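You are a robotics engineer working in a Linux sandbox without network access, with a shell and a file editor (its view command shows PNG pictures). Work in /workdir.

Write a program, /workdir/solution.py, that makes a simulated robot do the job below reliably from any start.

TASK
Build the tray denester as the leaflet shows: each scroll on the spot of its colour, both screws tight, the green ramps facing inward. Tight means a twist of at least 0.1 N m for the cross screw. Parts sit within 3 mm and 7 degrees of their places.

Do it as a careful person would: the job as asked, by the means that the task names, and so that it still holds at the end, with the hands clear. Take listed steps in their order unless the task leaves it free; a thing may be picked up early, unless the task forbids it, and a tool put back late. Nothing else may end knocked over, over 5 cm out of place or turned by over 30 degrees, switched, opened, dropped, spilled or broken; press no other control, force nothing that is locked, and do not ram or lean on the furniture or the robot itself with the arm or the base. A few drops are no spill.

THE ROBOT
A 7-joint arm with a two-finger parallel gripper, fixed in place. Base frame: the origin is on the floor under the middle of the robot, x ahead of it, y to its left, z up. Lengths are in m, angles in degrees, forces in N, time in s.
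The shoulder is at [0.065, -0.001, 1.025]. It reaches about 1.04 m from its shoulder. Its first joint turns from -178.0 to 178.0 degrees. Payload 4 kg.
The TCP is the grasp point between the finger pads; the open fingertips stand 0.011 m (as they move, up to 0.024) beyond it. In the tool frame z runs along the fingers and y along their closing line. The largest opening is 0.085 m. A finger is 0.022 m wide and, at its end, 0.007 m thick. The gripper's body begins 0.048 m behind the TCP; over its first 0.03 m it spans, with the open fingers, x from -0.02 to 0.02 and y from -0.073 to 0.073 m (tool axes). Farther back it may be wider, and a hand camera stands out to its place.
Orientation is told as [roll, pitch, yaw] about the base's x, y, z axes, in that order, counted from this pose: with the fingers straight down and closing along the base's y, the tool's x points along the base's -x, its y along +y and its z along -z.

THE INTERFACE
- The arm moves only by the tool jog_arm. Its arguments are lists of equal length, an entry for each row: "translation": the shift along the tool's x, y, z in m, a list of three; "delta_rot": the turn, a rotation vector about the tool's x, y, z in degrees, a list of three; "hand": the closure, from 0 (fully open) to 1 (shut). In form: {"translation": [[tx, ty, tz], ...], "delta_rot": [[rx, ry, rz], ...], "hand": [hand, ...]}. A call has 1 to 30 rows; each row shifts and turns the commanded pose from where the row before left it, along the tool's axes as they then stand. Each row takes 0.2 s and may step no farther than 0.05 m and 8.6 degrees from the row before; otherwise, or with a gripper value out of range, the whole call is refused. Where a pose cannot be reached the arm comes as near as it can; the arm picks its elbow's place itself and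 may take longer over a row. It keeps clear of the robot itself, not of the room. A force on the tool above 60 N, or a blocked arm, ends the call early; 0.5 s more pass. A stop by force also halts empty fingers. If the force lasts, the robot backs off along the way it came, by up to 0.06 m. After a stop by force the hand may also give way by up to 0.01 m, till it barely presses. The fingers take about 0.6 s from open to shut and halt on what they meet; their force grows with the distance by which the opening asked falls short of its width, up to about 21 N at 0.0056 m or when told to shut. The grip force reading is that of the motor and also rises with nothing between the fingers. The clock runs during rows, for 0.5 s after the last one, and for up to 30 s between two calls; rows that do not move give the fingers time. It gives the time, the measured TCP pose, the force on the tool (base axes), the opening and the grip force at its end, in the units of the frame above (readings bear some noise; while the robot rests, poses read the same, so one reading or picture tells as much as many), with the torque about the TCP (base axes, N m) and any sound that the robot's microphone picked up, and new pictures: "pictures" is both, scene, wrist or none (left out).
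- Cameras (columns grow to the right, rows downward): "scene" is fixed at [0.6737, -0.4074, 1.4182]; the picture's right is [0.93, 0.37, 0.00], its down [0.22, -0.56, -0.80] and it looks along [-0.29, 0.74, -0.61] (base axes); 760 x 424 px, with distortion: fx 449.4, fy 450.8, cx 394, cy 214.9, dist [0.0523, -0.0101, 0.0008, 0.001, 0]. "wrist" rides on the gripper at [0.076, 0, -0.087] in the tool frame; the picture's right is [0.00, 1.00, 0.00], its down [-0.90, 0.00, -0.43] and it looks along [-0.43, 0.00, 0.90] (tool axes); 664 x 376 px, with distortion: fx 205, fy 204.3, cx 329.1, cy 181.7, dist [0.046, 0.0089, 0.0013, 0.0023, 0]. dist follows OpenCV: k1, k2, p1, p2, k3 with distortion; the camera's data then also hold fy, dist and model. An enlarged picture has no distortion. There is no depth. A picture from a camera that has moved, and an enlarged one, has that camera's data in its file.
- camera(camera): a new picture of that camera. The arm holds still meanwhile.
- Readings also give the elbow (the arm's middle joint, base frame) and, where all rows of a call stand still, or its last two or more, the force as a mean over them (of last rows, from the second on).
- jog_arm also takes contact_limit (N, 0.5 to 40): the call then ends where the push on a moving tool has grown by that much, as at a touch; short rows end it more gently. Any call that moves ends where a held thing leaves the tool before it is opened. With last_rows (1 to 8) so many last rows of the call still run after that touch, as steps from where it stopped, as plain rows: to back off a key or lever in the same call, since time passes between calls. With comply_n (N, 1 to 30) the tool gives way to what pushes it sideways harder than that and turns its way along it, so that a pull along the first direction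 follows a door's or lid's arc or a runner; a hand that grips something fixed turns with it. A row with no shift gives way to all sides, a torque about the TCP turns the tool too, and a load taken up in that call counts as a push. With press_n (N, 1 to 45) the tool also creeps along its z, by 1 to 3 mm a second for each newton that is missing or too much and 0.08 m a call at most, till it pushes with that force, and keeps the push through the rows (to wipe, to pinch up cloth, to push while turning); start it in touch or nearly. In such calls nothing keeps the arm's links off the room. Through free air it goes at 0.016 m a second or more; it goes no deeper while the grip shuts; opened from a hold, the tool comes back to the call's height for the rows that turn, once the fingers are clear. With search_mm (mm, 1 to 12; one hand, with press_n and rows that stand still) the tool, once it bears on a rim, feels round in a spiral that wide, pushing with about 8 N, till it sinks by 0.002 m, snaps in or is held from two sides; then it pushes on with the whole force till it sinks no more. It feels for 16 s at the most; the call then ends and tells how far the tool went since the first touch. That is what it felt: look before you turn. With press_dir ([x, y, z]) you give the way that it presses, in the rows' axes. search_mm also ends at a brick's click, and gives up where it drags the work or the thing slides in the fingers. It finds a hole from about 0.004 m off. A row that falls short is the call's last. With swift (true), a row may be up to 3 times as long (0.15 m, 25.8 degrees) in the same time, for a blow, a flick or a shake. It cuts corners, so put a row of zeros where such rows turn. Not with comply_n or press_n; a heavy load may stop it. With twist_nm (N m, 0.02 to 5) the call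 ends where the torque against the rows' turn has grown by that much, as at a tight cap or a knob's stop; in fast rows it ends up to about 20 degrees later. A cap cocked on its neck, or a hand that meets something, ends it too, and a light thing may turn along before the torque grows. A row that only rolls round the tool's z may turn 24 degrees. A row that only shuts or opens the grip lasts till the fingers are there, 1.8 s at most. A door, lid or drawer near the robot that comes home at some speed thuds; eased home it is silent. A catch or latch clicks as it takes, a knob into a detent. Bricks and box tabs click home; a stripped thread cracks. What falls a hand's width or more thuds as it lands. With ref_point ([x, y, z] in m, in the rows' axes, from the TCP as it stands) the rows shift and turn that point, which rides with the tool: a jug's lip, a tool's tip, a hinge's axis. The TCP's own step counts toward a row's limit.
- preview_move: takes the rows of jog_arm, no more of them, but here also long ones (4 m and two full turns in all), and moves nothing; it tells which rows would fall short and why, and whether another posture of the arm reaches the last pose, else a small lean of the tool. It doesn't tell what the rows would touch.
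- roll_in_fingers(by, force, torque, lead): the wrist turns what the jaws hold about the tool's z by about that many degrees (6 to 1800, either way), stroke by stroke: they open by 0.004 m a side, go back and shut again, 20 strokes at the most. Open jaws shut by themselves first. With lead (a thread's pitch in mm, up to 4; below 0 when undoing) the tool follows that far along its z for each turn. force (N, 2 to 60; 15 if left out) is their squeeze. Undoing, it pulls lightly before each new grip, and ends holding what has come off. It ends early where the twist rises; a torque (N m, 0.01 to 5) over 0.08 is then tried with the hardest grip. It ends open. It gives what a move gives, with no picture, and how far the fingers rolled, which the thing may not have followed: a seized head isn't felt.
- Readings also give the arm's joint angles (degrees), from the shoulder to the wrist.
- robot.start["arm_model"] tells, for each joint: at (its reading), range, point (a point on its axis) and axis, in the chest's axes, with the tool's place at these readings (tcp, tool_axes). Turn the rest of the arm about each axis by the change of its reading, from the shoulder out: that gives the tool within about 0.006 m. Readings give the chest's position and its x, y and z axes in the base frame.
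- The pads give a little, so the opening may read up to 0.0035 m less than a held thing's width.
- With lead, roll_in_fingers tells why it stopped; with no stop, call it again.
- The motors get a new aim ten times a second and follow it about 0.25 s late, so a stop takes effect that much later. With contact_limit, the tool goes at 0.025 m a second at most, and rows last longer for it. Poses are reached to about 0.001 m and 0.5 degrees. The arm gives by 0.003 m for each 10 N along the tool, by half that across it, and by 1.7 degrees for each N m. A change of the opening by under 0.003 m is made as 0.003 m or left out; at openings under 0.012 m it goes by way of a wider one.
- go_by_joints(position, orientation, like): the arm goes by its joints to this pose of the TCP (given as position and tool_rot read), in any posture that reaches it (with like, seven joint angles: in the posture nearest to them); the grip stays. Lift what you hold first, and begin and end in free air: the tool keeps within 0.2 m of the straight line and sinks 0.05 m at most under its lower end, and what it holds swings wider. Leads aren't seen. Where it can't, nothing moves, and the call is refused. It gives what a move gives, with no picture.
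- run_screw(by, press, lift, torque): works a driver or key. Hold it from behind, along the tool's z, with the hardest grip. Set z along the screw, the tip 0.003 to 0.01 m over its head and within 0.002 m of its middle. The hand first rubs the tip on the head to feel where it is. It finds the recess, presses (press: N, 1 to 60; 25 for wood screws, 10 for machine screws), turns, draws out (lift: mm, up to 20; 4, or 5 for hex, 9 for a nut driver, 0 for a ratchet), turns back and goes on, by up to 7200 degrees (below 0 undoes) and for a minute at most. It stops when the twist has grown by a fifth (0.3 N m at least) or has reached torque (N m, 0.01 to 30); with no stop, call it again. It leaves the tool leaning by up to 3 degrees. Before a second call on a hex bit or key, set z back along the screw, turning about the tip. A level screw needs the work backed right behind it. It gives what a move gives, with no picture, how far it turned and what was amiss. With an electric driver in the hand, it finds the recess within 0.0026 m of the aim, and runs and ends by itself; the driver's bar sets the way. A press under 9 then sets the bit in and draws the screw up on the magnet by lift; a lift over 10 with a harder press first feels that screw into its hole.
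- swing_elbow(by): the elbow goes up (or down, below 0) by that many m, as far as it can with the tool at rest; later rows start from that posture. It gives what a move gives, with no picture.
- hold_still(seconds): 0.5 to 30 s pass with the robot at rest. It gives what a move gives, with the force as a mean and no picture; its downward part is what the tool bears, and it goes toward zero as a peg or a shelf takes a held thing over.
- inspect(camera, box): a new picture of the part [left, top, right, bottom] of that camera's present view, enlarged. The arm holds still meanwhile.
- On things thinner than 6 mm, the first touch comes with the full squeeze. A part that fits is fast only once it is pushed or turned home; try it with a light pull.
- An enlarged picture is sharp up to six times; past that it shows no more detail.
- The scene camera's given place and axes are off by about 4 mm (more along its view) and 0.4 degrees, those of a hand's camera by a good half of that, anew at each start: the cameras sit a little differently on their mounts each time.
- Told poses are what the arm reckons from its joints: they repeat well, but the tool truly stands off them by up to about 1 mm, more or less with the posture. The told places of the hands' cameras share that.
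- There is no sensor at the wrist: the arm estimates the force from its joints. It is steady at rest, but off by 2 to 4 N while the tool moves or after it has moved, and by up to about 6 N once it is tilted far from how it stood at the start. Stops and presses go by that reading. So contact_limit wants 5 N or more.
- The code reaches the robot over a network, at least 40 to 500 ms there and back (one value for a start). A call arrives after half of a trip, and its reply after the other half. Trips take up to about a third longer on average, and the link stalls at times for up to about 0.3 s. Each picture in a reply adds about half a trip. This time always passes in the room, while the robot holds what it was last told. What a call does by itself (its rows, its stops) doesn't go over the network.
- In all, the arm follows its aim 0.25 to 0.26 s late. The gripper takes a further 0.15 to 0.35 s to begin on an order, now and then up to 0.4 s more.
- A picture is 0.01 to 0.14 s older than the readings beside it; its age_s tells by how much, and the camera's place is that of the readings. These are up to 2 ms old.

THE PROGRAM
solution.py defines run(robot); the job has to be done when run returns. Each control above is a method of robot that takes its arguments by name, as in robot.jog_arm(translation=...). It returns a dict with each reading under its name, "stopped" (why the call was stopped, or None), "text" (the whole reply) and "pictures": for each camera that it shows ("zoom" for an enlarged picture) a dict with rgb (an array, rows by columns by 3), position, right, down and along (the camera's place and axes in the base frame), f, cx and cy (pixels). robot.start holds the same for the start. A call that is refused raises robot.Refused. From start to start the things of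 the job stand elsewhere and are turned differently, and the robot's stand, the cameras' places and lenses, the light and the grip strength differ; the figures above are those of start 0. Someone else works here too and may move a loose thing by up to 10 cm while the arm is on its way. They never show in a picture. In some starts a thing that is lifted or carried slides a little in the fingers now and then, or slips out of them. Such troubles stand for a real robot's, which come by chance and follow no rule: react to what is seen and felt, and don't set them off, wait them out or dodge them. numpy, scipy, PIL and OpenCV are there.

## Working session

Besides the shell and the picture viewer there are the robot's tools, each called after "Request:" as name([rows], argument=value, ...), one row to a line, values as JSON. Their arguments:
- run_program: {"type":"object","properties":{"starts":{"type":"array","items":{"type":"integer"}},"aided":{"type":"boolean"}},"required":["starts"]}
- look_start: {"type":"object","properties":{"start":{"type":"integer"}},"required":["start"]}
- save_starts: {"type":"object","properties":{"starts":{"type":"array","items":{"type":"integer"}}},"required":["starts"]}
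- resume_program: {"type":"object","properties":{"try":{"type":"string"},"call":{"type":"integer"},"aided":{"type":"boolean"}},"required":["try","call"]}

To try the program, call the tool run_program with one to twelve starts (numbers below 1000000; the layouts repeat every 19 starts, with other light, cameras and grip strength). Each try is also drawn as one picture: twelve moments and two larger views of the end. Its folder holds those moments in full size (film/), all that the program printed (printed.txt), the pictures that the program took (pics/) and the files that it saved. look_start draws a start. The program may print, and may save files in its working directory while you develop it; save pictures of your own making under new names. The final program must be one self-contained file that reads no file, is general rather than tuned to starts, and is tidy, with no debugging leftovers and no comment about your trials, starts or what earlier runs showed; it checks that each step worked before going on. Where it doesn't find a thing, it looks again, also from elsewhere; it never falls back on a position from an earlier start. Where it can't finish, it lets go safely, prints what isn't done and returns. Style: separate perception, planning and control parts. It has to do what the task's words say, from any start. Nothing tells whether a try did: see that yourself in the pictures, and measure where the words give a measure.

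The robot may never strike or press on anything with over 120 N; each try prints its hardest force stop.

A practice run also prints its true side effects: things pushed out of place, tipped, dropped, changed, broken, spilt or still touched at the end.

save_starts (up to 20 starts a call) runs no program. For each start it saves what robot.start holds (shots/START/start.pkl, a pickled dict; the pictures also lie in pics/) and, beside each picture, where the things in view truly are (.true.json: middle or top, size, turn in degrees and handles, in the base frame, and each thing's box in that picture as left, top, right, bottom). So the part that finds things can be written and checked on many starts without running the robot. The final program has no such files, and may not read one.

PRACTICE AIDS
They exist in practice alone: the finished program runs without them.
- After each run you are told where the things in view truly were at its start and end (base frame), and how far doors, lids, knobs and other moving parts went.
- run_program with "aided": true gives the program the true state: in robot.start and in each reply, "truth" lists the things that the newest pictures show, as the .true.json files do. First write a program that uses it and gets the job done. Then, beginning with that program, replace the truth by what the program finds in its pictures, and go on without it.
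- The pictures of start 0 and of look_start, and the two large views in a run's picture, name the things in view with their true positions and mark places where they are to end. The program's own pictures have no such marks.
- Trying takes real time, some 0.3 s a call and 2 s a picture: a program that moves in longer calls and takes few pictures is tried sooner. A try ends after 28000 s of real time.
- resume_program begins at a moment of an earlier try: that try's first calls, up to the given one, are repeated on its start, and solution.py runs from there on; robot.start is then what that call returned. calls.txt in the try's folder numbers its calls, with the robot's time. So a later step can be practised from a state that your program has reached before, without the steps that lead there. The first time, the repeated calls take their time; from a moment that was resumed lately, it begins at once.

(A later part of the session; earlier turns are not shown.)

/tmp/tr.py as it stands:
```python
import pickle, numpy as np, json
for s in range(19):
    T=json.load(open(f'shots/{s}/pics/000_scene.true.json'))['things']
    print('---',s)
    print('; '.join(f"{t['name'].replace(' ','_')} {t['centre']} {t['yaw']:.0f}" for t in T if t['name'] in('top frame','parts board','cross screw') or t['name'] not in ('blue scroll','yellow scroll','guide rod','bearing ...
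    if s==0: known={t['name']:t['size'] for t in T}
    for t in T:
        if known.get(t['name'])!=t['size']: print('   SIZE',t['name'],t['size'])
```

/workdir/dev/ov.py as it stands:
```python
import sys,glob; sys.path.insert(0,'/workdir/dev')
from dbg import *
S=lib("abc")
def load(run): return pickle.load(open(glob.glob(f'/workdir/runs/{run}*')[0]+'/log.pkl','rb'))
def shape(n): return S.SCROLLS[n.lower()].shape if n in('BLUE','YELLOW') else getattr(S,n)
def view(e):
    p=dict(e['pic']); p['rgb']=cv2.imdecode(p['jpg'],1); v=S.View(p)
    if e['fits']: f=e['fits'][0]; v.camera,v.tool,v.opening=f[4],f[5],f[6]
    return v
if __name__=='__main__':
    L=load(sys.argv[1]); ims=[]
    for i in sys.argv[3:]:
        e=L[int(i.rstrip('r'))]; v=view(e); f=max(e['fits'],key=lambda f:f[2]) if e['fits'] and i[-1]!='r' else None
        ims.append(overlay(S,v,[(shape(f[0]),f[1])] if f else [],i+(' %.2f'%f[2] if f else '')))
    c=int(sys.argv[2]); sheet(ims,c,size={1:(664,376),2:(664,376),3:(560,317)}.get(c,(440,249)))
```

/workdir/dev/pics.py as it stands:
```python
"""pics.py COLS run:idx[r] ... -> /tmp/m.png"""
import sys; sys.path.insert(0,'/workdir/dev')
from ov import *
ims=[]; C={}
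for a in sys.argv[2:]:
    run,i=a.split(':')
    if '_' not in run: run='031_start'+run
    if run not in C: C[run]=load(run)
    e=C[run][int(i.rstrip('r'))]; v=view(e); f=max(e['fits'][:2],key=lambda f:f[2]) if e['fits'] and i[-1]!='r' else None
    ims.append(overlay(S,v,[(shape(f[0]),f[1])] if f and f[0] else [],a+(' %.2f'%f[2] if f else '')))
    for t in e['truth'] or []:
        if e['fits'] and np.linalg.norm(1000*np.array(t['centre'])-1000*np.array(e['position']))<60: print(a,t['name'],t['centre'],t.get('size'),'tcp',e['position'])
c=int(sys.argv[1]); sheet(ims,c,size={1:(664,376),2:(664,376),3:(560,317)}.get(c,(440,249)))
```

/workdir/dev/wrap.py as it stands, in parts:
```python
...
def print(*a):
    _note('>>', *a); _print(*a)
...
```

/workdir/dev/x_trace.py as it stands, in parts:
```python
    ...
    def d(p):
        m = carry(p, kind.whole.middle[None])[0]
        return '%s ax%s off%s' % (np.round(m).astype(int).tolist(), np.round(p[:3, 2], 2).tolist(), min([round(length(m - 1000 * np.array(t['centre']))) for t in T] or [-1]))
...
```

View /tmp/m.png

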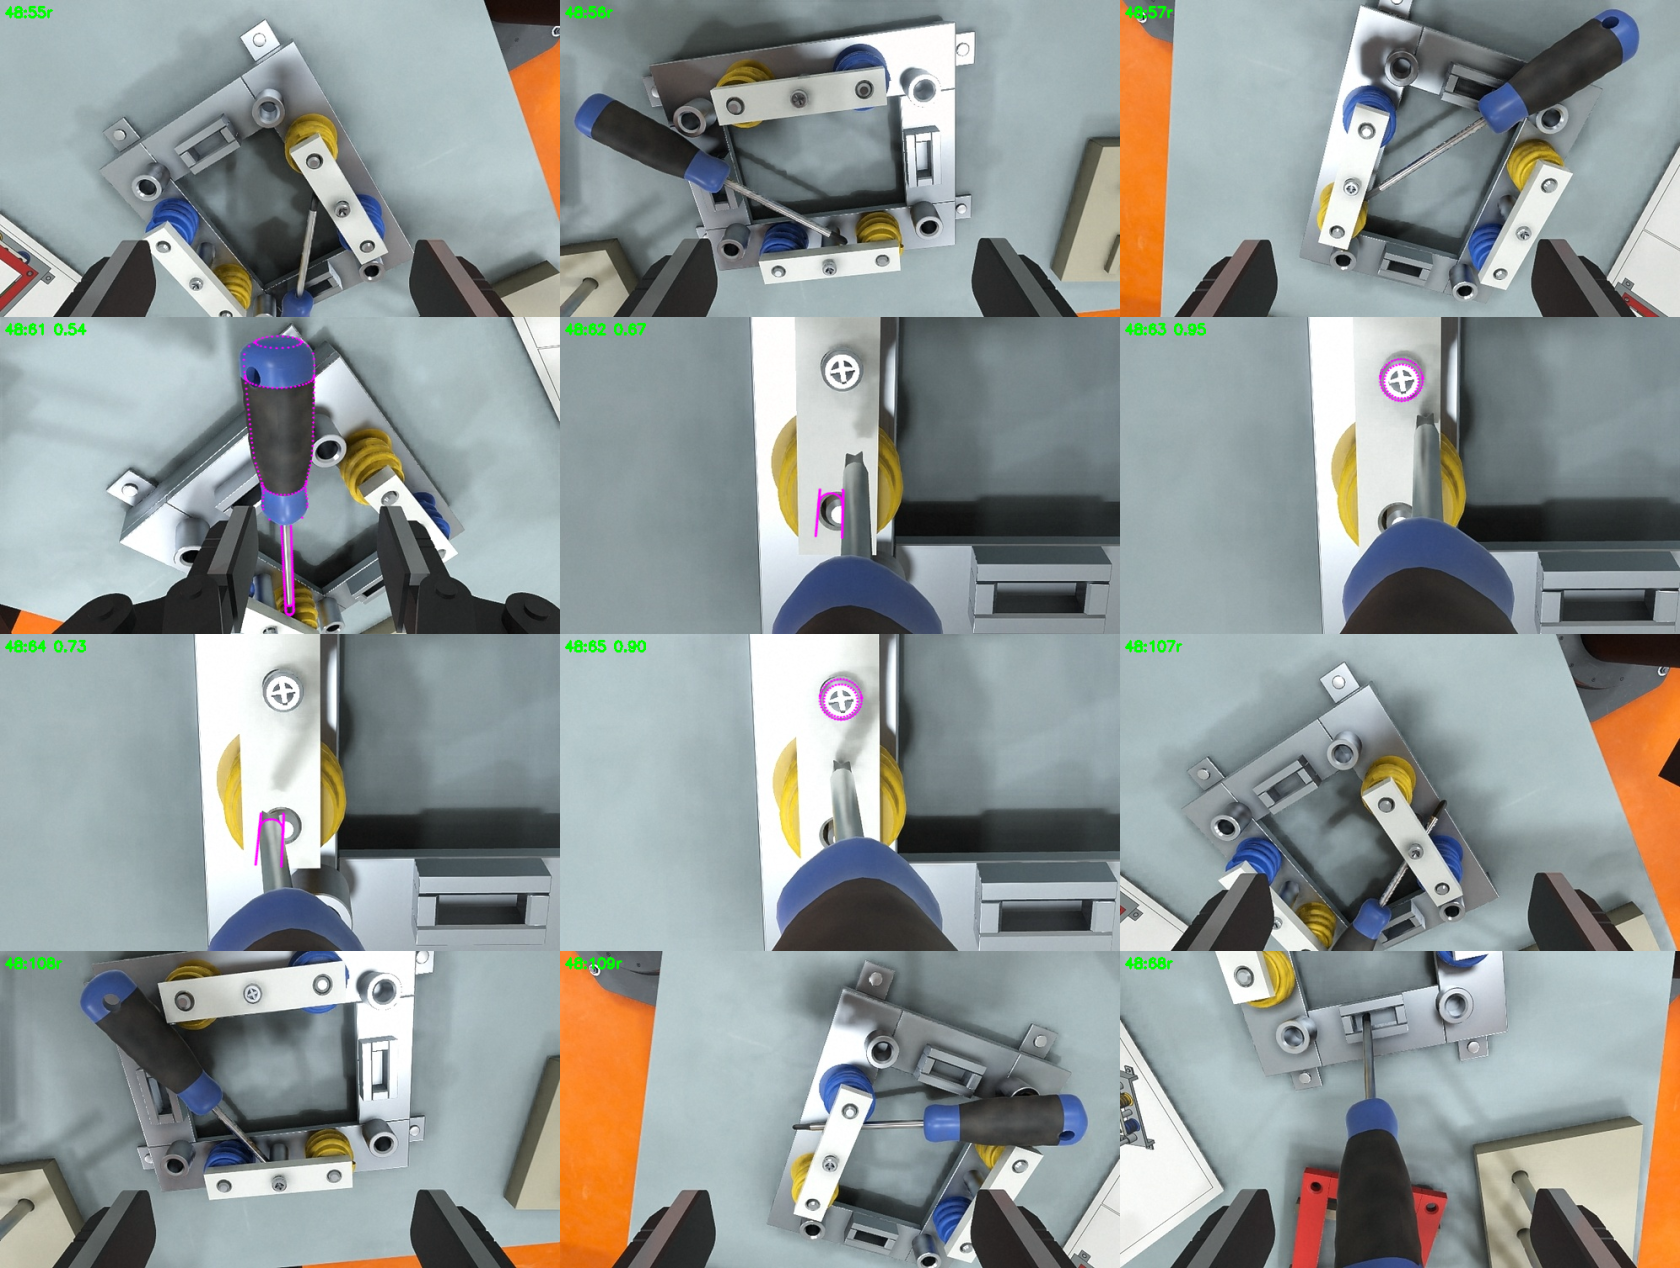

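```bash
cd /workdir; grep -n -B9 -A8 "the arm was blocked" runs/031_start44/log.txt | grep -v Tz | cut -c1-250 | head -40; echo; grep -n -B22 -A22 "rod: it doesn't go in" runs/031_start44/log.txt | grep -v Tz | cut -c1-200 | head -60; python dev/tr.py frame 031_start47 | cut -c1-900; grep -B8 "frame: it has slipped" runs/031_start47/log.txt | cut -c1-200
```

```text
698-638 t1652  feel<grasp [166.1, 550.3, 861.8] [0.1, -0.1, -133.7] w24.8 F [-0.5, -0.6, 0.6] j [4, 77, -3, 59, -29]   
699-639 t1653  open_to<close_on [166.1, 550.4, 862.0] [0.1, -0.1, -133.7] w11.9 F [-0.3, -0.3, 0.8] j [4, 77, -3, 59, -29]   
700-640 t1655  go<move [166.0, 551.0, 897.2] [0.0, 0.0, -133.7] w8.1 F [-0.3, -1.5, -1.4] j [4, 74, -3, 64, -30]   
701-641 t1660  go<travel [401.4, 529.3, 927.7] [-0.5, -0.2, -134.7] w8.4 F [-1.7, -0.1, -2.1] j [4, 51, -3, 79, -9]   
702-   fit look_at_held ROD pic 137 sup 0.19 d [0.3, 0.5, 0.0, -0.0, 0.0, 0.0] at [401.6, 529.8, 808.8]
703-   fit look_at_held ROD pic 137 sup 0.50 d [-2.9, 0.6, -13.1, 0.4, -20.9, 0.1] at [372.7, 501.3, 828.8]
704-   fit seat_offset BASE pic 137 sup 0.54 d [0.6, 0.4, 0.0, 0.0, -0.0, -0.0] at [422.1, 434.3, 770.1]
705-643 t1662  go<move [407.6, 533.7, 924.2] [-0.4, 22.6, -134.8] w8.4 F [-1.2, -1.4, 19.0] j [8, 83, 0, 38, -12]   
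706-644 t1663  go<move [403.6, 535.8, 918.6] [-0.2, 22.1, -134.7] w8.4 F [-2.1, 0.9, 32.6] j [8, 83, 0, 38, -13]   
707:645 t1664  go<move [405.4, 534.7, 918.6] [-0.3, 22.1, -134.9] w8.1 F [0.6, -2.3, 0.5] j [8, 83, 0, 38, -13] STOP stopped in row 1: the arm was blocked; the commanded pose is now the measured one  
708:>> The guide rod: a move was cut short: stopped in row 1: the arm was blocked; the commanded pose is now the measured one.
710-647 t1668  go<move [404.8, 534.2, 957.3] [-0.4, 22.1, -134.9] w8.1 F [-0.9, -1.4, -4.2] j [8, 80, 0, 44, -13]   
711-648 t1673  go<travel [166.5, 551.9, 884.9] [0.7, 21.0, -148.3] w8.1 F [0.1, -3.4, 5.0] j [24, 92, 3, 41, -56]   
712-   fit look_at_held ROD pic 138 sup 0.46 d [-0.4, 0.2, -0.3, -0.0, -2.6, -0.4] at [162.1, 547.0, 778.7]
713-   fit look_at_held ROD pic 138 sup 0.51 d [-3.0, 0.2, 9.4, -0.2, -4.4, -0.1] at [160.5, 545.9, 769.1]
714-650 t1675  go<move [164.9, 555.6, 884.3] [-0.1, 23.9, -149.1] w8.4 F [-4.2, -6.4, 26.4] j [27, 93, 5, 38, -60]   
715-651 t1675  go<move [164.6, 556.9, 884.2] [-0.5, 24.1, -149.1] w8.9 F [-7.7, -7.8, 46.7] j [27, 94, 5, 37, -60]   
716-652 t1676  go<move [166.2, 558.0, 884.0] [0.0, 23.8, -149.2] w8.1 F [-0.2, -3.3, 0.1] j [27, 93, 5, 38, -60] STOP stopped in row 1: the force on the tool passed its limit at 69 N (the readings are from after the stop); the c  

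803-728 t1866  go<move [651.3, 65.9, 873.6] [1.0, -76.4, 102.8] w11.6 F [4.1, -5.9, -2.2] j [-19, 32, -44, 107, -59]   
804-729 t1867  go<move [651.0, 66.5, 873.5] [1.3, -76.2, 102.6] w11.6 F [4.1, -6.2, -2.1] j [-19, 32, -44, 106, -59]   
805-730 t1868  feel<lower_into [650.9, 67.9, 869.8] [0.5, -76.7, 103.5] w11.6 F [3.2, -5.2, -1.7] j [-19, 32, -44, 107, -58] STOP stopped in row 5: the force on the tool changed by as much as was aske
806-731 t1870  go<move [651.0, 67.5, 885.2] [0.8, -76.6, 103.2] w11.6 F [2.6, -5.4, -4.5] j [-19, 33, -45, 107, -59]   
807-   fit look_at_held ROD pic 159 sup 0.86 d [0.1, -0.0, -0.2, 0.0, 1.8, -0.0] at [646.2, 85.2, 775.3]
808-733 t1871  go<move [648.9, 66.3, 872.9] [0.2, -78.0, 103.6] w11.6 F [4.7, -6.0, -2.7] j [-19, 32, -45, 107, -58]   
809-734 t1872  feel<lower_into [649.3, 67.7, 869.1] [-0.2, -78.4, 104.0] w11.9 F [3.4, -4.2, -2.2] j [-19, 32, -45, 107, -58] STOP stopped in row 5: the force on the tool changed by as much as was ask
810-735 t1874  go<move [649.1, 67.4, 884.0] [0.1, -78.3, 103.7] w11.9 F [3.8, -3.7, -4.7] j [-20, 33, -45, 107, -59]   
811-   fit look_at_held ROD pic 160 sup 0.78 d [-0.1, 0.1, -0.2, -0.0, 0.6, 0.2] at [643.8, 87.0, 774.8]
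812-   fit look_at_held ROD pic 160 sup 0.81 d [-1.1, 0.0, 0.1, -0.0, 1.9, 0.2] at [644.3, 85.1, 775.6]
813-737 t1876  go<move [648.0, 66.8, 873.8] [-0.3, -78.8, 104.1] w11.9 F [3.0, -5.1, -2.8] j [-20, 33, -45, 107, -58]   
814-738 t1877  feel<lower_into [647.8, 66.4, 868.7] [-0.3, -79.1, 104.2] w11.9 F [2.4, -3.7, -2.0] j [-20, 32, -45, 107, -58] STOP stopped in row 5: the force on the tool changed by as much as was ask
815-739 t1878  go<move [647.4, 67.0, 884.0] [-0.1, -79.1, 104.0] w11.9 F [2.9, -3.3, -5.0] j [-20, 33, -45, 107, -58]   
816-   fit look_at_held ROD pic 161 sup 0.79 d [-0.1, 0.0, -0.1, 0.0, 0.3, -0.1] at [642.0, 87.4, 775.2]
817-   fit look_at_held ROD pic 161 sup 0.80 d [-1.2, 0.0, 0.2, 0.0, 1.7, -0.0] at [642.5, 85.4, 776.0]
818-741 t1880  go<move [647.2, 64.7, 873.2] [-0.5, -79.4, 104.3] w11.9 F [3.1, -4.8, -4.0] j [-20, 32, -45, 108, -58]   
819-742 t1881  feel<lower_into [647.3, 64.7, 868.7] [-0.3, -79.7, 104.3] w11.9 F [2.4, -5.3, -1.9] j [-20, 31, -45, 108, -58] STOP stopped in row 5: the force on the tool changed by as much as was ask
820-743 t1882  go<move [647.4, 65.4, 884.3] [-0.2, -79.1, 104.1] w11.9 F [3.1, -4.3, -4.1] j [-20, 33, -45, 108, -59]   
821-   fit look_at_held ROD pic 162 sup 0.84 d [-0.0, -0.0, 0.0, -0.0, 0.0, 0.1] at [641.9, 85.8, 775.5]
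822-745 t1884  go<move [648.1, 63.8, 872.7] [-0.9, -79.5, 104.8] w11.9 F [3.1, -3.5, -2.7] j [-20, 31, -45, 108, -58]   
823-746 t1885  feel<lower_into [648.1, 63.4, 868.6] [-0.6, -79.6, 104.5] w11.9 F [2.3, -4.2, 0.0] j [-20, 31, -45, 108, -58] STOP stopped in row 5: the force on the tool changed by as much as was aske
824-747 t1886  go<move [648.4, 64.1, 883.9] [-0.8, -79.4, 104.7] w11.9 F [4.2, -4.0, -4.1] j [-20, 32, -46, 108, -59]   
825:>> The guide rod: it doesn't go in.
827-749 t1890  go<move [649.0, 63.6, 923.3] [-0.8, -79.4, 104.7] w11.9 F [3.5, -3.5, -6.2] j [-21, 34, -46, 109, -61]   
828->> The guide rod: it can't go back to its holder as it is held.
830-751 t1896  feel<recover [648.8, 63.3, 868.8] [-0.8, -79.5, 104.7] w11.9 F [3.0, -4.3, -0.9] j [-20, 30, -45, 108, -58] STOP stopped in row 21: the force on the tool changed by as much as was asked
831-752 t1897  open_to<recover [648.8, 63.3, 868.7] [-0.8, -79.5, 104.7] w24.8 F [3.0, -4.3, -1.3] j [-20, 30, -45, 108, -58]   
832-753 t1900  go<move [649.0, 62.0, 907.7] [-0.8, -79.5, 104.7] w24.8 F [1.9, -2.1, -2.4] j [-21, 33, -46, 109, -60]   
833-754 t1902  open_to<search [649.0, 62.0, 907.8] [-0.8, -79.5, 104.7] w85.3 F [1.5, -2.3, -2.4] j [-21, 33, -46, 109, -60]   
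834-755 t1907  go<travel [573.8, 95.3, 982.6] [-0.1, 0.0, -169.8] w85.3 F [-1.0, -1.8, -0.2] j [-15, 74, 8, 73, -6]   
835-   fit sight BOARD pic 163 sup 0.98 d [-0.0, -1.7, -0.0, 0.0, -0.0, 0.5] at [596.9, 105.2, 740.1]
836-   fit sight BOARD pic 163 sup 0.48 d [3.7, 1.8, -0.0, 0.0, 0.0, -3.1] at [547.9, 190.9, 740.1]
837-   fit sight BOARD pic 163 sup 0.16 d [0.8, -12.6, 0.0, -0.0, -0.0, -6.2] at [594.6, 12.0, 740.1]
838-757 t1909  go<travel [573.8, 95.3, 982.6] [-0.1, -0.1, -169.3] w85.3 F [-0.5, -2.0, 0.1] j [-15, 74, 8, 73, -6]   
839-   fit sight BOARD pic 164 sup 0.98 d [-0.2, -2.7, -0.0, 0.0, -0.0, 0.8] at [596.4, 105.1, 740.1]
840-   fit sight BOARD pic 164 sup 0.48 d [12.8, 0.5, -0.0, 0.0, 0.0, -2.9] at [552.2, 182.7, 740.1]
841-   fit sight BOARD pic 164 sup 0.14 d [-0.7, -12.1, -0.0, -0.0, 0.0, -5.8] at [593.6, 13.0, 740.1]
842-759 t1915  go<travel [626.0, 27.1, 953.5] [0.2, 0.0, 73.4] w85.3 F [0.8, -0.8, 0.5] j [13, 67, -9, 74, -103]   
843-761 t1920  go<travel [702.3, 93.1, 953.6] [0.2, -0.2, -171.7] w85.3 F [-0.6, -2.7, -0.9] j [-10, 39, 8, 87, -3]   
844-763 t1925  go<travel [610.3, 134.4, 953.8] [-0.3, 0.0, -56.7] w85.3 F [-0.6, -3.1, -0.9] j [-37, 66, 25, 77, 92]   
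845-764 t1927 swing_elbow lift_elbow<travel<stand_back [610.4, 134.8, 953.8] [-0.2, 0.0, -56.7] w85.3 F [-1.9, -2.3, 0.0] j [-19, 66, 13, 74, 100]   
846-   REC guide rod pic 165 r135 0.69 [644, 81, 832] ax[0.0, 0.01, 1.0] off2 ; 0.68 [645, 81, 831] ax[-0.01, -0.0, 1.0] off2
847-766 t1961  go<travel [618.6, 76.7, 953.5] [0.2, 0.1, -175.4] w85.3 F [-0.5, -0.8, -0.9] j [7, 68, -4, 73, 0]   
##### 031_start47
== PART 14 top frame call 545
    !!it has slipped from the fing | p114r140 0.15 [353,557,752] z1.0 off74 | p117r140 -0.03 [432,510,902] z0.89 off105 | p120r140 0.04 [457,532,793] z0.92 off69 | p123r140 0.00 [513,311,937] z0.87 off277 | p126r140 0.05 [341,540,782] z0.78 off57 | p129r140 -0.15 [642,289,972] z0.87 off382 | p132r140 0.00 [420,213,948] z0.87 off342 | !!the top frame wasn't found. 
549 t1496  open_to<pick [328.6, 600.9, 980.5] [-0.1, 5.1, -114.2] w37.0 F [-1.6, -0.2, 2.1] j [-6, 43, 5, 82, -2]   
550 t1500  go<travel [294.8, 629.5, 839.5] [-0.2, 0.0, -75.9] w37.0 F [-1.7, -0.1, 0.9] j [-12, 43, 10, 75, 30]   
   fit look_at FRAME pic 111 sup 0.77 d [-1.3, 0.8, 0.0, -0.0, -0.1, -0.1] at [346.4, 641.5, 752.0]
552 t1502  go<move [294.3, 628.5, 806.1] [-0.2, 0.0, -75.9] w37.0 F [-1.7, -0.3, 0.3] j [-12, 46, 11, 71, 29]   
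553 t1505  feel<grasp [294.3, 628.3, 769.4] [-0.2, 0.0, -75.9] w37.0 F [-2.1, -0.5, 2.0] j [-11, 47, 11, 67, 29]   
554 t1506  open_to<close_on [294.4, 628.4, 770.3] [-0.2, 0.1, -75.9] w24.1 F [-2.0, 0.1, 1.5] j [-11, 47, 11, 67, 29]   
555 t1508  go<move [294.3, 628.6, 788.6] [-0.3, 0.1, -75.9] w24.1 F [-1.4, 0.0, -1.7] j [-12, 46, 11, 69, 29]   
556 t1512  go<travel [389.7, 521.0, 943.5] [-0.1, 0.2, -141.7] w9.9 F [-1.9, 0.4, -0.7] j [0, 54, 0, 78, -19]   
>> The top frame: it has slipped from the fingers.
```

```bash
cd /workdir; sed -n '716,803p' runs/031_start44/log.txt | grep -v "Tz\|fit sight\|stand_back" | cut -c1-190 | grep -v "go<travel.*w85" | head -50; grep -A6 "frame: it has slipped" runs/031_start47/log.txt | cut -c1-200; python dev/pics.py 3 44:137 44:138 44:159 47:114r 47:115r 47:116r 44:165r 44:166r 44:200r
```

```text
652 t1676  go<move [166.2, 558.0, 884.0] [0.0, 23.8, -149.2] w8.1 F [-0.2, -3.3, 0.1] j [27, 93, 5, 38, -60] STOP stopped in row 1: the force on the tool passed its limit at 69 N (the readin
>> The guide rod: a move was cut short: stopped in row 1: the force on the tool passed its limit at 69 N (the readings are from after the stop); the commanded pose is now the measured one.
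654 t1679  feel<recover [165.4, 557.2, 883.8] [0.0, 23.8, -149.2] w8.1 F [-0.5, -1.9, -0.3] j [27, 93, 5, 38, -60] STOP stopped in row 3: the force on the tool changed by as much as was aske
655 t1680  open_to<recover [165.1, 558.2, 883.8] [0.0, 23.9, -149.2] w21.3 F [-0.3, -1.1, -0.8] j [27, 93, 5, 38, -60]   
656 t1682  go<move [165.3, 558.1, 923.8] [-0.1, 23.9, -149.2] w21.3 F [-1.1, -0.3, -2.3] j [15, 90, 16, 45, -67]   
657 t1684  open_to<search [165.3, 558.1, 923.4] [-0.1, 23.9, -149.2] w84.8 F [-1.1, -0.2, -2.3] j [15, 90, 16, 45, -67]   
658 t1688  go<travel [116.5, 524.9, 983.2] [-0.2, 0.2, -95.9] w84.8 F [0.3, -0.6, -1.5] j [-11, 73, 6, 73, -4]   
661 t1695  go<travel [568.6, 89.4, 981.0] [-0.1, 0.1, -170.0] w84.8 F [-0.3, 0.4, -1.3] j [15, 77, -8, 72, 6]   
663 t1697  go<travel [575.0, 95.4, 981.4] [-0.1, 0.1, -169.5] w84.8 F [-1.6, -1.8, -1.5] j [15, 75, -8, 73, 6]   
665 t1704  go<travel [213.7, 521.1, 954.1] [-0.1, 0.0, 144.4] w84.8 F [-1.3, -1.5, -0.8] j [18, 73, -11, 71, -100]   
667 t1709  go<travel [175.6, 615.1, 954.3] [-0.1, 0.2, -100.5] w84.8 F [-1.0, -0.9, -0.9] j [-8, 49, 6, 82, -2]   
669 t1714  go<travel [106.4, 541.0, 954.8] [0.4, -0.1, 14.3] w84.8 F [0.2, 0.0, -0.4] j [-35, 72, 22, 73, 92]   
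   REC guide rod pic 143 r135 0.70 [136, 533, 745] ax[-0.84, -0.54, -0.0] off1 ; 0.69 [136, 533, 744] ax[-0.84, -0.55, 0.01] off2
672 t1750  go<travel [146.9, 520.2, 955.0] [-0.2, 0.3, -103.2] w84.8 F [-0.1, -1.1, 0.2] j [14, 77, -8, 69, 3]   
673 t1754  go<travel [186.0, 499.9, 954.6] [0.0, -0.4, 146.9] w84.8 F [-0.4, -0.3, -0.9] j [41, 81, -24, 72, -88]   
676 t1761  go<travel [144.1, 592.0, 954.1] [0.2, 0.0, -97.9] w84.8 F [-1.0, -2.7, -2.1] j [-7, 58, 5, 78, -3]   
678 t1766  go<travel [78.7, 515.2, 954.2] [0.0, -0.2, 17.2] w84.8 F [-0.2, -1.3, -0.6] j [-36, 78, 22, 71, 92]   
   REC guide rod pic 146 r48 0.69 [136, 533, 742] ax[-0.83, -0.56, 0.05] off4 ; 0.68 [137, 533, 741] ax[-0.83, -0.56, -0.06] off5
   PLAN guide rod home w12/25 lean27 base-rel [-258, -64, -31, 59, -72, 62]
681 t1797  open_to<retrieve [78.7, 515.2, 954.2] [0.0, -0.2, 17.2] w24.3 F [-1.1, -1.5, -0.9] j [-10, 79, 6, 68, 104]   
682 t1801  go<travel [91.3, 510.9, 959.9] [14.9, 7.4, -81.2] w24.3 F [-0.1, -1.3, -0.9] j [1, 91, 17, 55, -5]   
683 t1804  go<travel [99.1, 507.6, 811.7] [0.0, 27.0, -145.7] w24.3 F [0.0, -1.4, -1.0] j [3, 108, 48, 30, -107]   
684 t1805  go<move [99.2, 508.2, 802.6] [0.0, 27.0, -145.7] w24.3 F [-0.2, -1.4, -0.9] j [4, 108, 49, 29, -109]   
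685 t1808  feel<grasp [99.3, 507.9, 766.7] [-0.1, 27.0, -145.7] w24.3 F [-1.2, -0.3, 0.3] j [8, 109, 52, 23, -114]   
686 t1810  open_to<close_on [99.8, 507.6, 766.9] [-0.1, 27.0, -146.1] w11.9 F [-0.1, -0.3, 0.6] j [8, 109, 52, 24, -114]   
687 t1812  go<move [99.2, 507.6, 800.7] [-0.1, 26.9, -146.1] w11.9 F [-1.1, -1.0, -2.0] j [4, 108, 49, 28, -109]   
688 t1820  go<travel [351.4, 242.7, 869.3] [-36.2, -11.3, 160.3] w11.9 F [0.7, -1.1, -3.3] j [-80, 134, 74, 24, -114]   
689 t1826  go<travel [649.1, 64.8, 889.8] [0.7, -59.8, 103.4] w11.9 F [2.7, -3.9, -3.7] j [-86, 42, 26, 94, -86]   
690 t1829 swing_elbow lift_elbow<travel<lower_into [649.0, 65.1, 890.2] [0.6, -59.8, 103.5] w11.9 F [3.1, -4.1, -1.8] j [-13, 43, -38, 98, -57]   
   fit look_at_held ROD pic 149 sup 0.71 d [-0.1, 0.7, -0.2, 0.0, 1.1, -0.3] at [644.3, 84.1, 774.9]
   fit look_at_held ROD pic 149 sup 0.75 d [0.2, 0.7, -1.3, -0.0, 3.3, -0.2] at [645.5, 79.0, 775.0]
692 t1831  go<move [649.8, 64.8, 878.3] [1.3, -60.9, 102.6] w11.9 F [3.6, -3.5, -2.4] j [-14, 42, -38, 98, -57]   
693 t1832  feel<lower_into [650.3, 64.9, 875.7] [1.0, -61.6, 102.9] w11.9 F [3.1, -2.2, 0.1] j [-14, 42, -38, 98, -57] STOP stopped in row 4: the force on the tool changed by as much as was 
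694 t1833  go<move [649.9, 65.1, 890.4] [1.0, -61.5, 102.9] w11.9 F [3.6, -3.3, -4.3] j [-14, 42, -39, 99, -58]   
   fit look_at_held ROD pic 150 sup 0.73 d [-0.1, 0.1, -0.1, -0.0, 1.5, 0.5] at [643.9, 84.3, 775.6]
   fit look_at_held ROD pic 150 sup 0.77 d [-0.0, 0.0, -1.3, -0.2, 3.9, 0.5] at [645.2, 78.8, 775.9]
696 t1834  go<move [650.8, 64.7, 878.6] [-0.3, -62.5, 104.0] w11.9 F [2.7, -3.3, -1.7] j [-14, 42, -39, 98, -56]   
697 t1836  feel<lower_into [650.2, 64.1, 875.3] [0.1, -62.8, 103.8] w11.9 F [2.6, -2.8, -1.6] j [-14, 41, -39, 98, -56] STOP stopped in row 5: the force on the tool changed by as much as was
698 t1837  go<move [649.7, 64.4, 889.7] [0.0, -62.7, 103.8] w11.9 F [2.2, -3.0, -3.5] j [-14, 42, -39, 99, -57]   
   fit look_at_held ROD pic 151 sup 0.73 d [-0.1, 0.0, -0.2, -0.0, 1.3, 0.2] at [644.3, 83.5, 775.4]
   fit look_at_held ROD pic 151 sup 0.79 d [0.1, 0.0, -1.3, -0.1, 3.2, 0.2] at [645.3, 79.1, 775.5]
700 t1838  go<move [650.6, 63.0, 878.4] [-0.2, -63.7, 104.0] w11.9 F [0.9, -3.9, -3.3] j [-15, 41, -39, 99, -57]   
701 t1840  feel<lower_into [650.3, 63.0, 874.7] [-0.2, -64.2, 104.0] w11.9 F [1.5, -3.9, -2.1] j [-15, 40, -39, 99, -56] STOP stopped in row 5: the force on the tool changed by as much as wa
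702 t1841  go<move [650.4, 63.6, 889.1] [-0.2, -64.0, 104.0] w11.9 F [1.1, -3.7, -4.6] j [-15, 41, -40, 100, -57]   
   fit look_at_held ROD pic 152 sup 0.75 d [-0.1, -0.0, -0.3, -0.0, 1.4, 0.0] at [645.2, 82.5, 775.3]
   fit look_at_held ROD pic 152 sup 0.78 d [0.0, -0.0, -1.0, -0.0, 2.6, 0.0] at [645.9, 79.5, 775.3]
704 t1842  go<move [649.4, 65.5, 877.2] [-0.5, -65.1, 104.2] w11.9 F [1.6, -5.9, -1.2] j [-15, 41, -40, 99, -56]   
705 t1844  feel<lower_into [649.8, 66.1, 874.0] [-0.7, -65.7, 104.5] w11.9 F [1.5, -4.1, -1.3] j [-15, 40, -40, 100, -56] STOP stopped in row 5: the force on the tool changed by as much as w
706 t1845  go<move [649.3, 66.1, 888.9] [-0.6, -65.6, 104.4] w11.9 F [2.2, -4.2, -5.7] j [-15, 40, -40, 100, -57]   
   fit look_at_held ROD pic 153 sup 0.78 d [-0.1, -0.0, -0.2, 0.0, 2.1, -0.3] at [645.2, 84.4, 775.6]
>> The top frame: it has slipped from the fingers.
   Tz 0.0
558 t1519  feel<recover [390.3, 521.1, 887.7] [0.0, 0.3, -141.6] w9.9 F [-1.8, -0.7, 1.5] j [1, 60, -1, 70, -18] STOP stopped in row 21: the force on the tool changed by as much as was asked; the comm
559 t1520  open_to<recover [390.2, 521.1, 887.7] [0.0, 0.3, -141.6] w23.1 F [-1.5, -0.2, 1.4] j [1, 60, -1, 70, -18]   
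560 t1522  go<move [389.8, 520.6, 928.1] [0.0, 0.4, -141.6] w23.1 F [-2.1, 0.6, 0.3] j [1, 56, -1, 76, -18]   
561 t1524  open_to<search [389.9, 520.5, 926.9] [0.0, 0.4, -141.6] w85.1 F [-2.1, 0.5, 0.7] j [1, 56, -1, 76, -18]   
562 t1528  go<travel [169.5, 427.7, 983.4] [0.0, 0.2, -104.5] w85.1 F [-1.8, 0.4, -0.3] j [-10, 91, 4, 66, -4]   
44:159 guide rod [0.646, 0.086, 0.846] [0.012, 0.012, 0.141] tcp [0.651, 0.0675, 0.8852]
```

View /tmp/m.png

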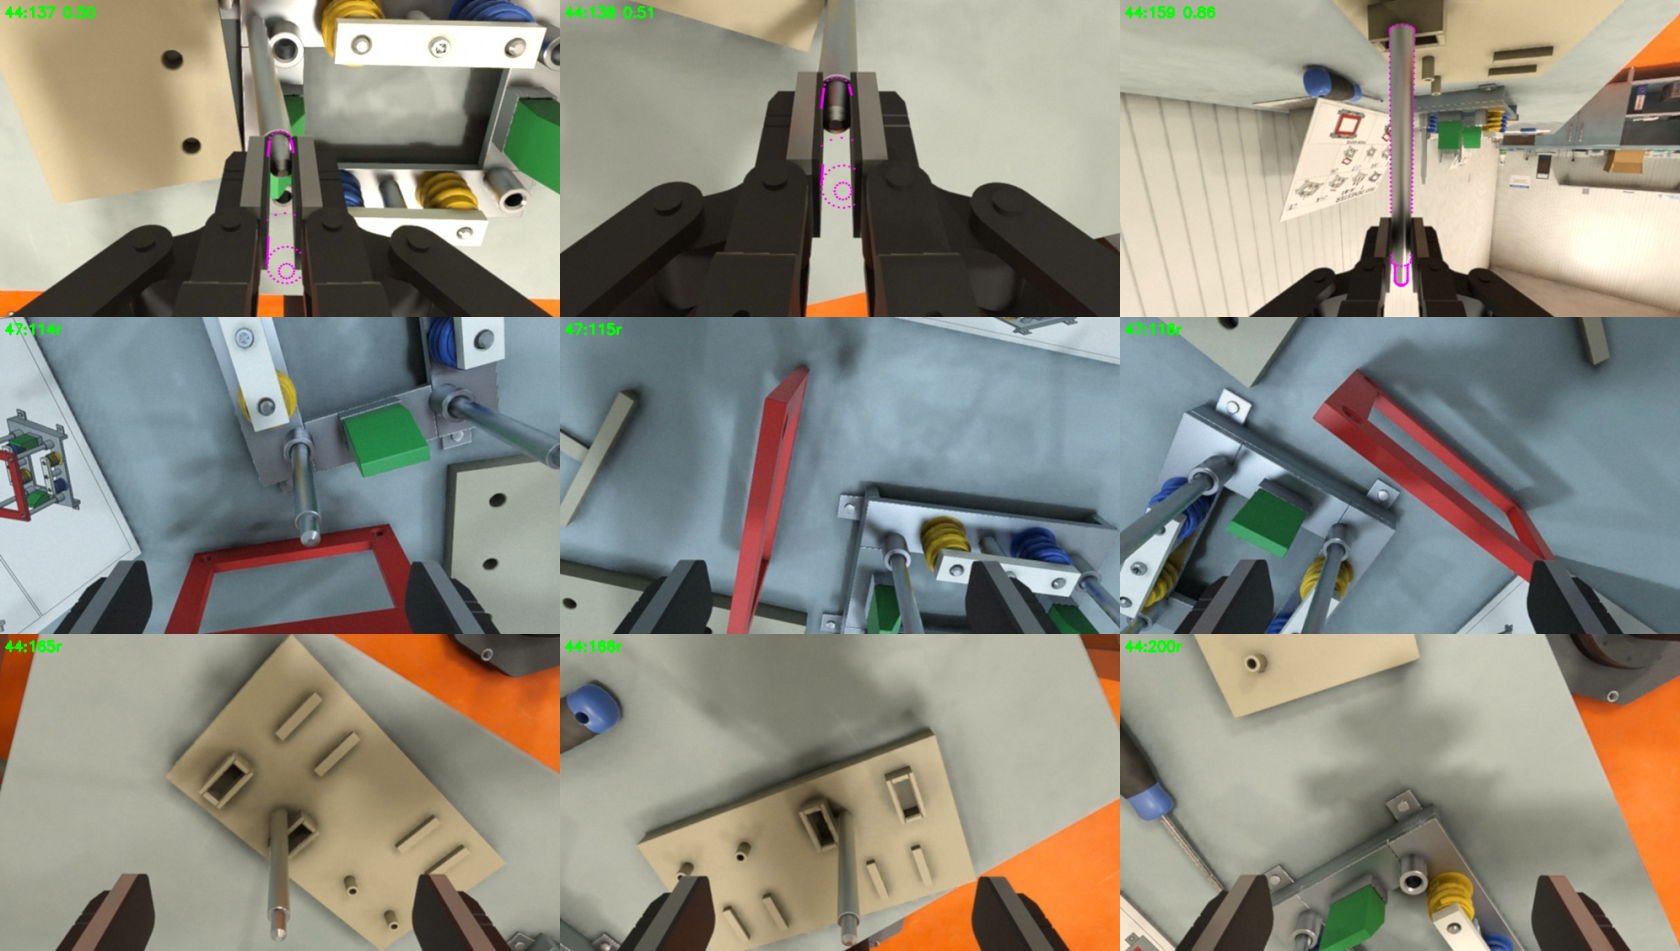

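```bash
cd /workdir; python - <<'EOF'
import re,glob,collections,numpy as np
st=collections.defaultdict(list)
for f in sorted(glob.glob('runs/031_*/log.txt')+glob.glob('runs/027_*/log.txt')):
    seen=set()
    for l in open(f):
        m=re.match(r'\s+fit look_at_held (\w+) pic (\d+) sup ([\d.]+) d \[(.*?)\]',l)
        if m and m[2] not in seen:
            seen.add(m[2]); st[m[1]].append((float(m[3]),f[5:16],m[2],m[4]))
for k,v in st.items():
    s=np.array([x[0] for x in v]); print(k,len(s),np.percentile(s,[0,2,5,10,25,50,90]).round(2), [(x[0],x[1],x[2]) for x in sorted(v)[:9]])
EOF
grep -h "look_at_tip" runs/031_start4[0-7,9]/log.txt runs/031_start5*/log.txt | awk '{print $7}' | sort -n | uniq -c | head -20; python dev/tr.py all 031_start40 031_start49 031_start50 | cut -c1-600 | grep -v "^== PART" | head -30
```

```text
BLUE 8 [0.36 0.43 0.53 0.7  0.84 0.86 0.86] [(0.36, '027_start4/', '10'), (0.84, '027_start5/', '22'), (0.84, '027_start8/', '10'), (0.85, '027_start11', '10'), (0.86, '027_start4/', '22'), (0.86, '027_start5/', '10'), (0.86, '027_start6/', '22'), (0.87, '027_start6/', '10')]
YELLOW 8 [0.78 0.78 0.79 0.79 0.81 0.82 0.86] [(0.78, '027_start4/', '14'), (0.8, '027_start6/', '14'), (0.81, '027_start4/', '18'), (0.81, '027_start8/', '18'), (0.83, '027_start5/', '18'), (0.84, '027_start5/', '14'), (0.84, '027_start8/', '14'), (0.9, '027_start6/', '18')]
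BAR 26 [0.36 0.52 0.73 0.9  0.93 0.94 0.97] [(0.36, '031_start46', '30'), (0.67, '031_start44', '56'), (0.9, '027_start6/', '27'), (0.9, '031_start50', '35'), (0.91, '031_start45', '34'), (0.93, '027_start5/', '31'), (0.93, '027_start6/', '31'), (0.93, '031_start41', '34'), (0.93, '031_start45', '30')]
WHOLE_SCREW 27 [0.84 0.85 0.85 0.86 0.87 0.88 0.91] [(0.84, '031_start49', '60'), (0.85, '031_start46', '38'), (0.85, '031_start51', '38'), (0.86, '027_start5/', '39'), (0.86, '031_start45', '38'), (0.87, '031_start40', '51'), (0.87, '031_start44', '60'), (0.87, '031_start47', '72'), (0.88, '031_start40', '55')]
GUIDE 6 [0.21 0.26 0.33 0.44 0.69 0.74 0.84] [(0.21, '027_start4/', '58'), (0.68, '027_start4/', '54'), (0.73, '027_start5/', '58'), (0.75, '027_start6/', '54'), (0.78, '027_start6/', '58'), (0.9, '027_start5/', '54')]
ROD 66 [0.19 0.51 0.65 0.7  0.75 0.82 0.86] [(0.19, '031_start44', '137'), (0.46, '031_start44', '138'), (0.63, '031_start45', '80'), (0.64, '031_start51', '83'), (0.67, '031_start40', '112'), (0.67, '031_start49', '107'), (0.68, '031_start51', '78'), (0.71, '031_start44', '149'), (0.72, '031_start40', '104')]
FRAME 9 [0.39 0.43 0.48 0.57 0.61 0.64 0.7 ] [(0.39, '031_start49', '111'), (0.61, '031_start40', '116'), (0.61, '031_start50', '129'), (0.64, '031_start45', '85'), (0.64, '031_start46', '85'), (0.66, '027_start6/', '79'), (0.67, '031_start51', '88'), (0.69, '027_start5/', '79'), (0.72, '031_start41', '84')]
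None 44 [0.19 0.26 0.48 0.78 0.82 0.84 0.87] [(0.19, '031_start47', '17'), (0.27, '031_start44', '48'), (0.44, '031_start48', '25'), (0.73, '031_start47', '48'), (0.78, '031_start44', '36'), (0.79, '031_start42', '17'), (0.81, '031_start45', '25'), (0.81, '031_start46', '17'), (0.81, '031_start51', '17')]
WHOLE_GUIDE 49 [0.1  0.14 0.16 0.2  0.48 0.68 0.86] [(0.1, '031_start48', '244'), (0.14, '031_start44', '103'), (0.16, '031_start44', '100'), (0.16, '031_start48', '212'), (0.18, '031_start48', '228'), (0.2, '031_start48', '213'), (0.21, '031_start48', '229'), (0.29, '031_start44', '102'), (0.31, '031_start48', '245')]
      1 0.78
      2 0.82
      7 0.83
      9 0.84
      3 0.85
      6 0.86
      2 0.88
      5 0.91
      2 0.92
      2 0.93
      9 0.94
      9 0.95
      8 0.96
     12 0.97
      1 0.98
##### 031_start40
    !!it has slipped from the fing | p20r135 0.86 [315,343,764] z1.0 off1 | p23r34 0.89 [315,344,764] z1.0 off0 | in
    !!it has slipped from the fing | p90r135 0.73 [218,378,743] z0.01 off3 | p93r48 0.71 [219,378,746] z0.0 off0 | PLAN lay w12/25 lean9 [-207,-138,-24,104,-38,104] | set | p98r135 0.69 [161,539,766] z0.01 off1 | p101r48 0.72 [161,539,766] z0.01 off1 | PLAN home w12/25 lean27 [-378,-111,-5,-127,-1,-127] | in | in | in
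##### 031_start49
    !!it has slipped from the fing | p20r135 0.87 [344,350,764] z1.0 off1 | p23r34 0.91 [344,350,764] z1.0 off1 | in
    !!it has slipped from the fing | p53r90 0.89 [642,205,771] z1.0 off1 | p56r25 0.85 [642,205,771] z1.0 off1 | in
    set | p79r140 0.82 [769,188,753] z0.04 off3 | p82r62 0.82 [769,188,752] z0.06 off3
##### 031_start50
    !!it has slipped from the fing | p45r90 0.65 [501,277,743] z-0.87 off4 | p48r25 0.64 [498,278,744] z0.27 off1 | PLAN home w10/23 lean36 [157,-62,-29,-95,-22,-126] | in | in
    !!it has slipped from the fing | p75r140 0.71 [388,463,761] z0.01 off1 | p78r36 0.68 [388,464,759] z0.01 off1 | PLAN none [-41,-36,-11,3,-124,-125] | drag | p83r140 0.78 [413,449,760] z-0.0 off1 | p86r36 0.74 [413,449,760] z-0.01 off1 | PLAN home w24/37 lean27 [-12,-29,-11,5,-125,-124] | in | !!it has slipped from the fing | p94r140 0.84 [612,170,778] z0.47 off1 | p97r36 0.82 [612,171,779] z0.48 off1 | PLAN home w40/53 lean36 [351,-48,-7,87,7,-146] | in | in | in | in
```

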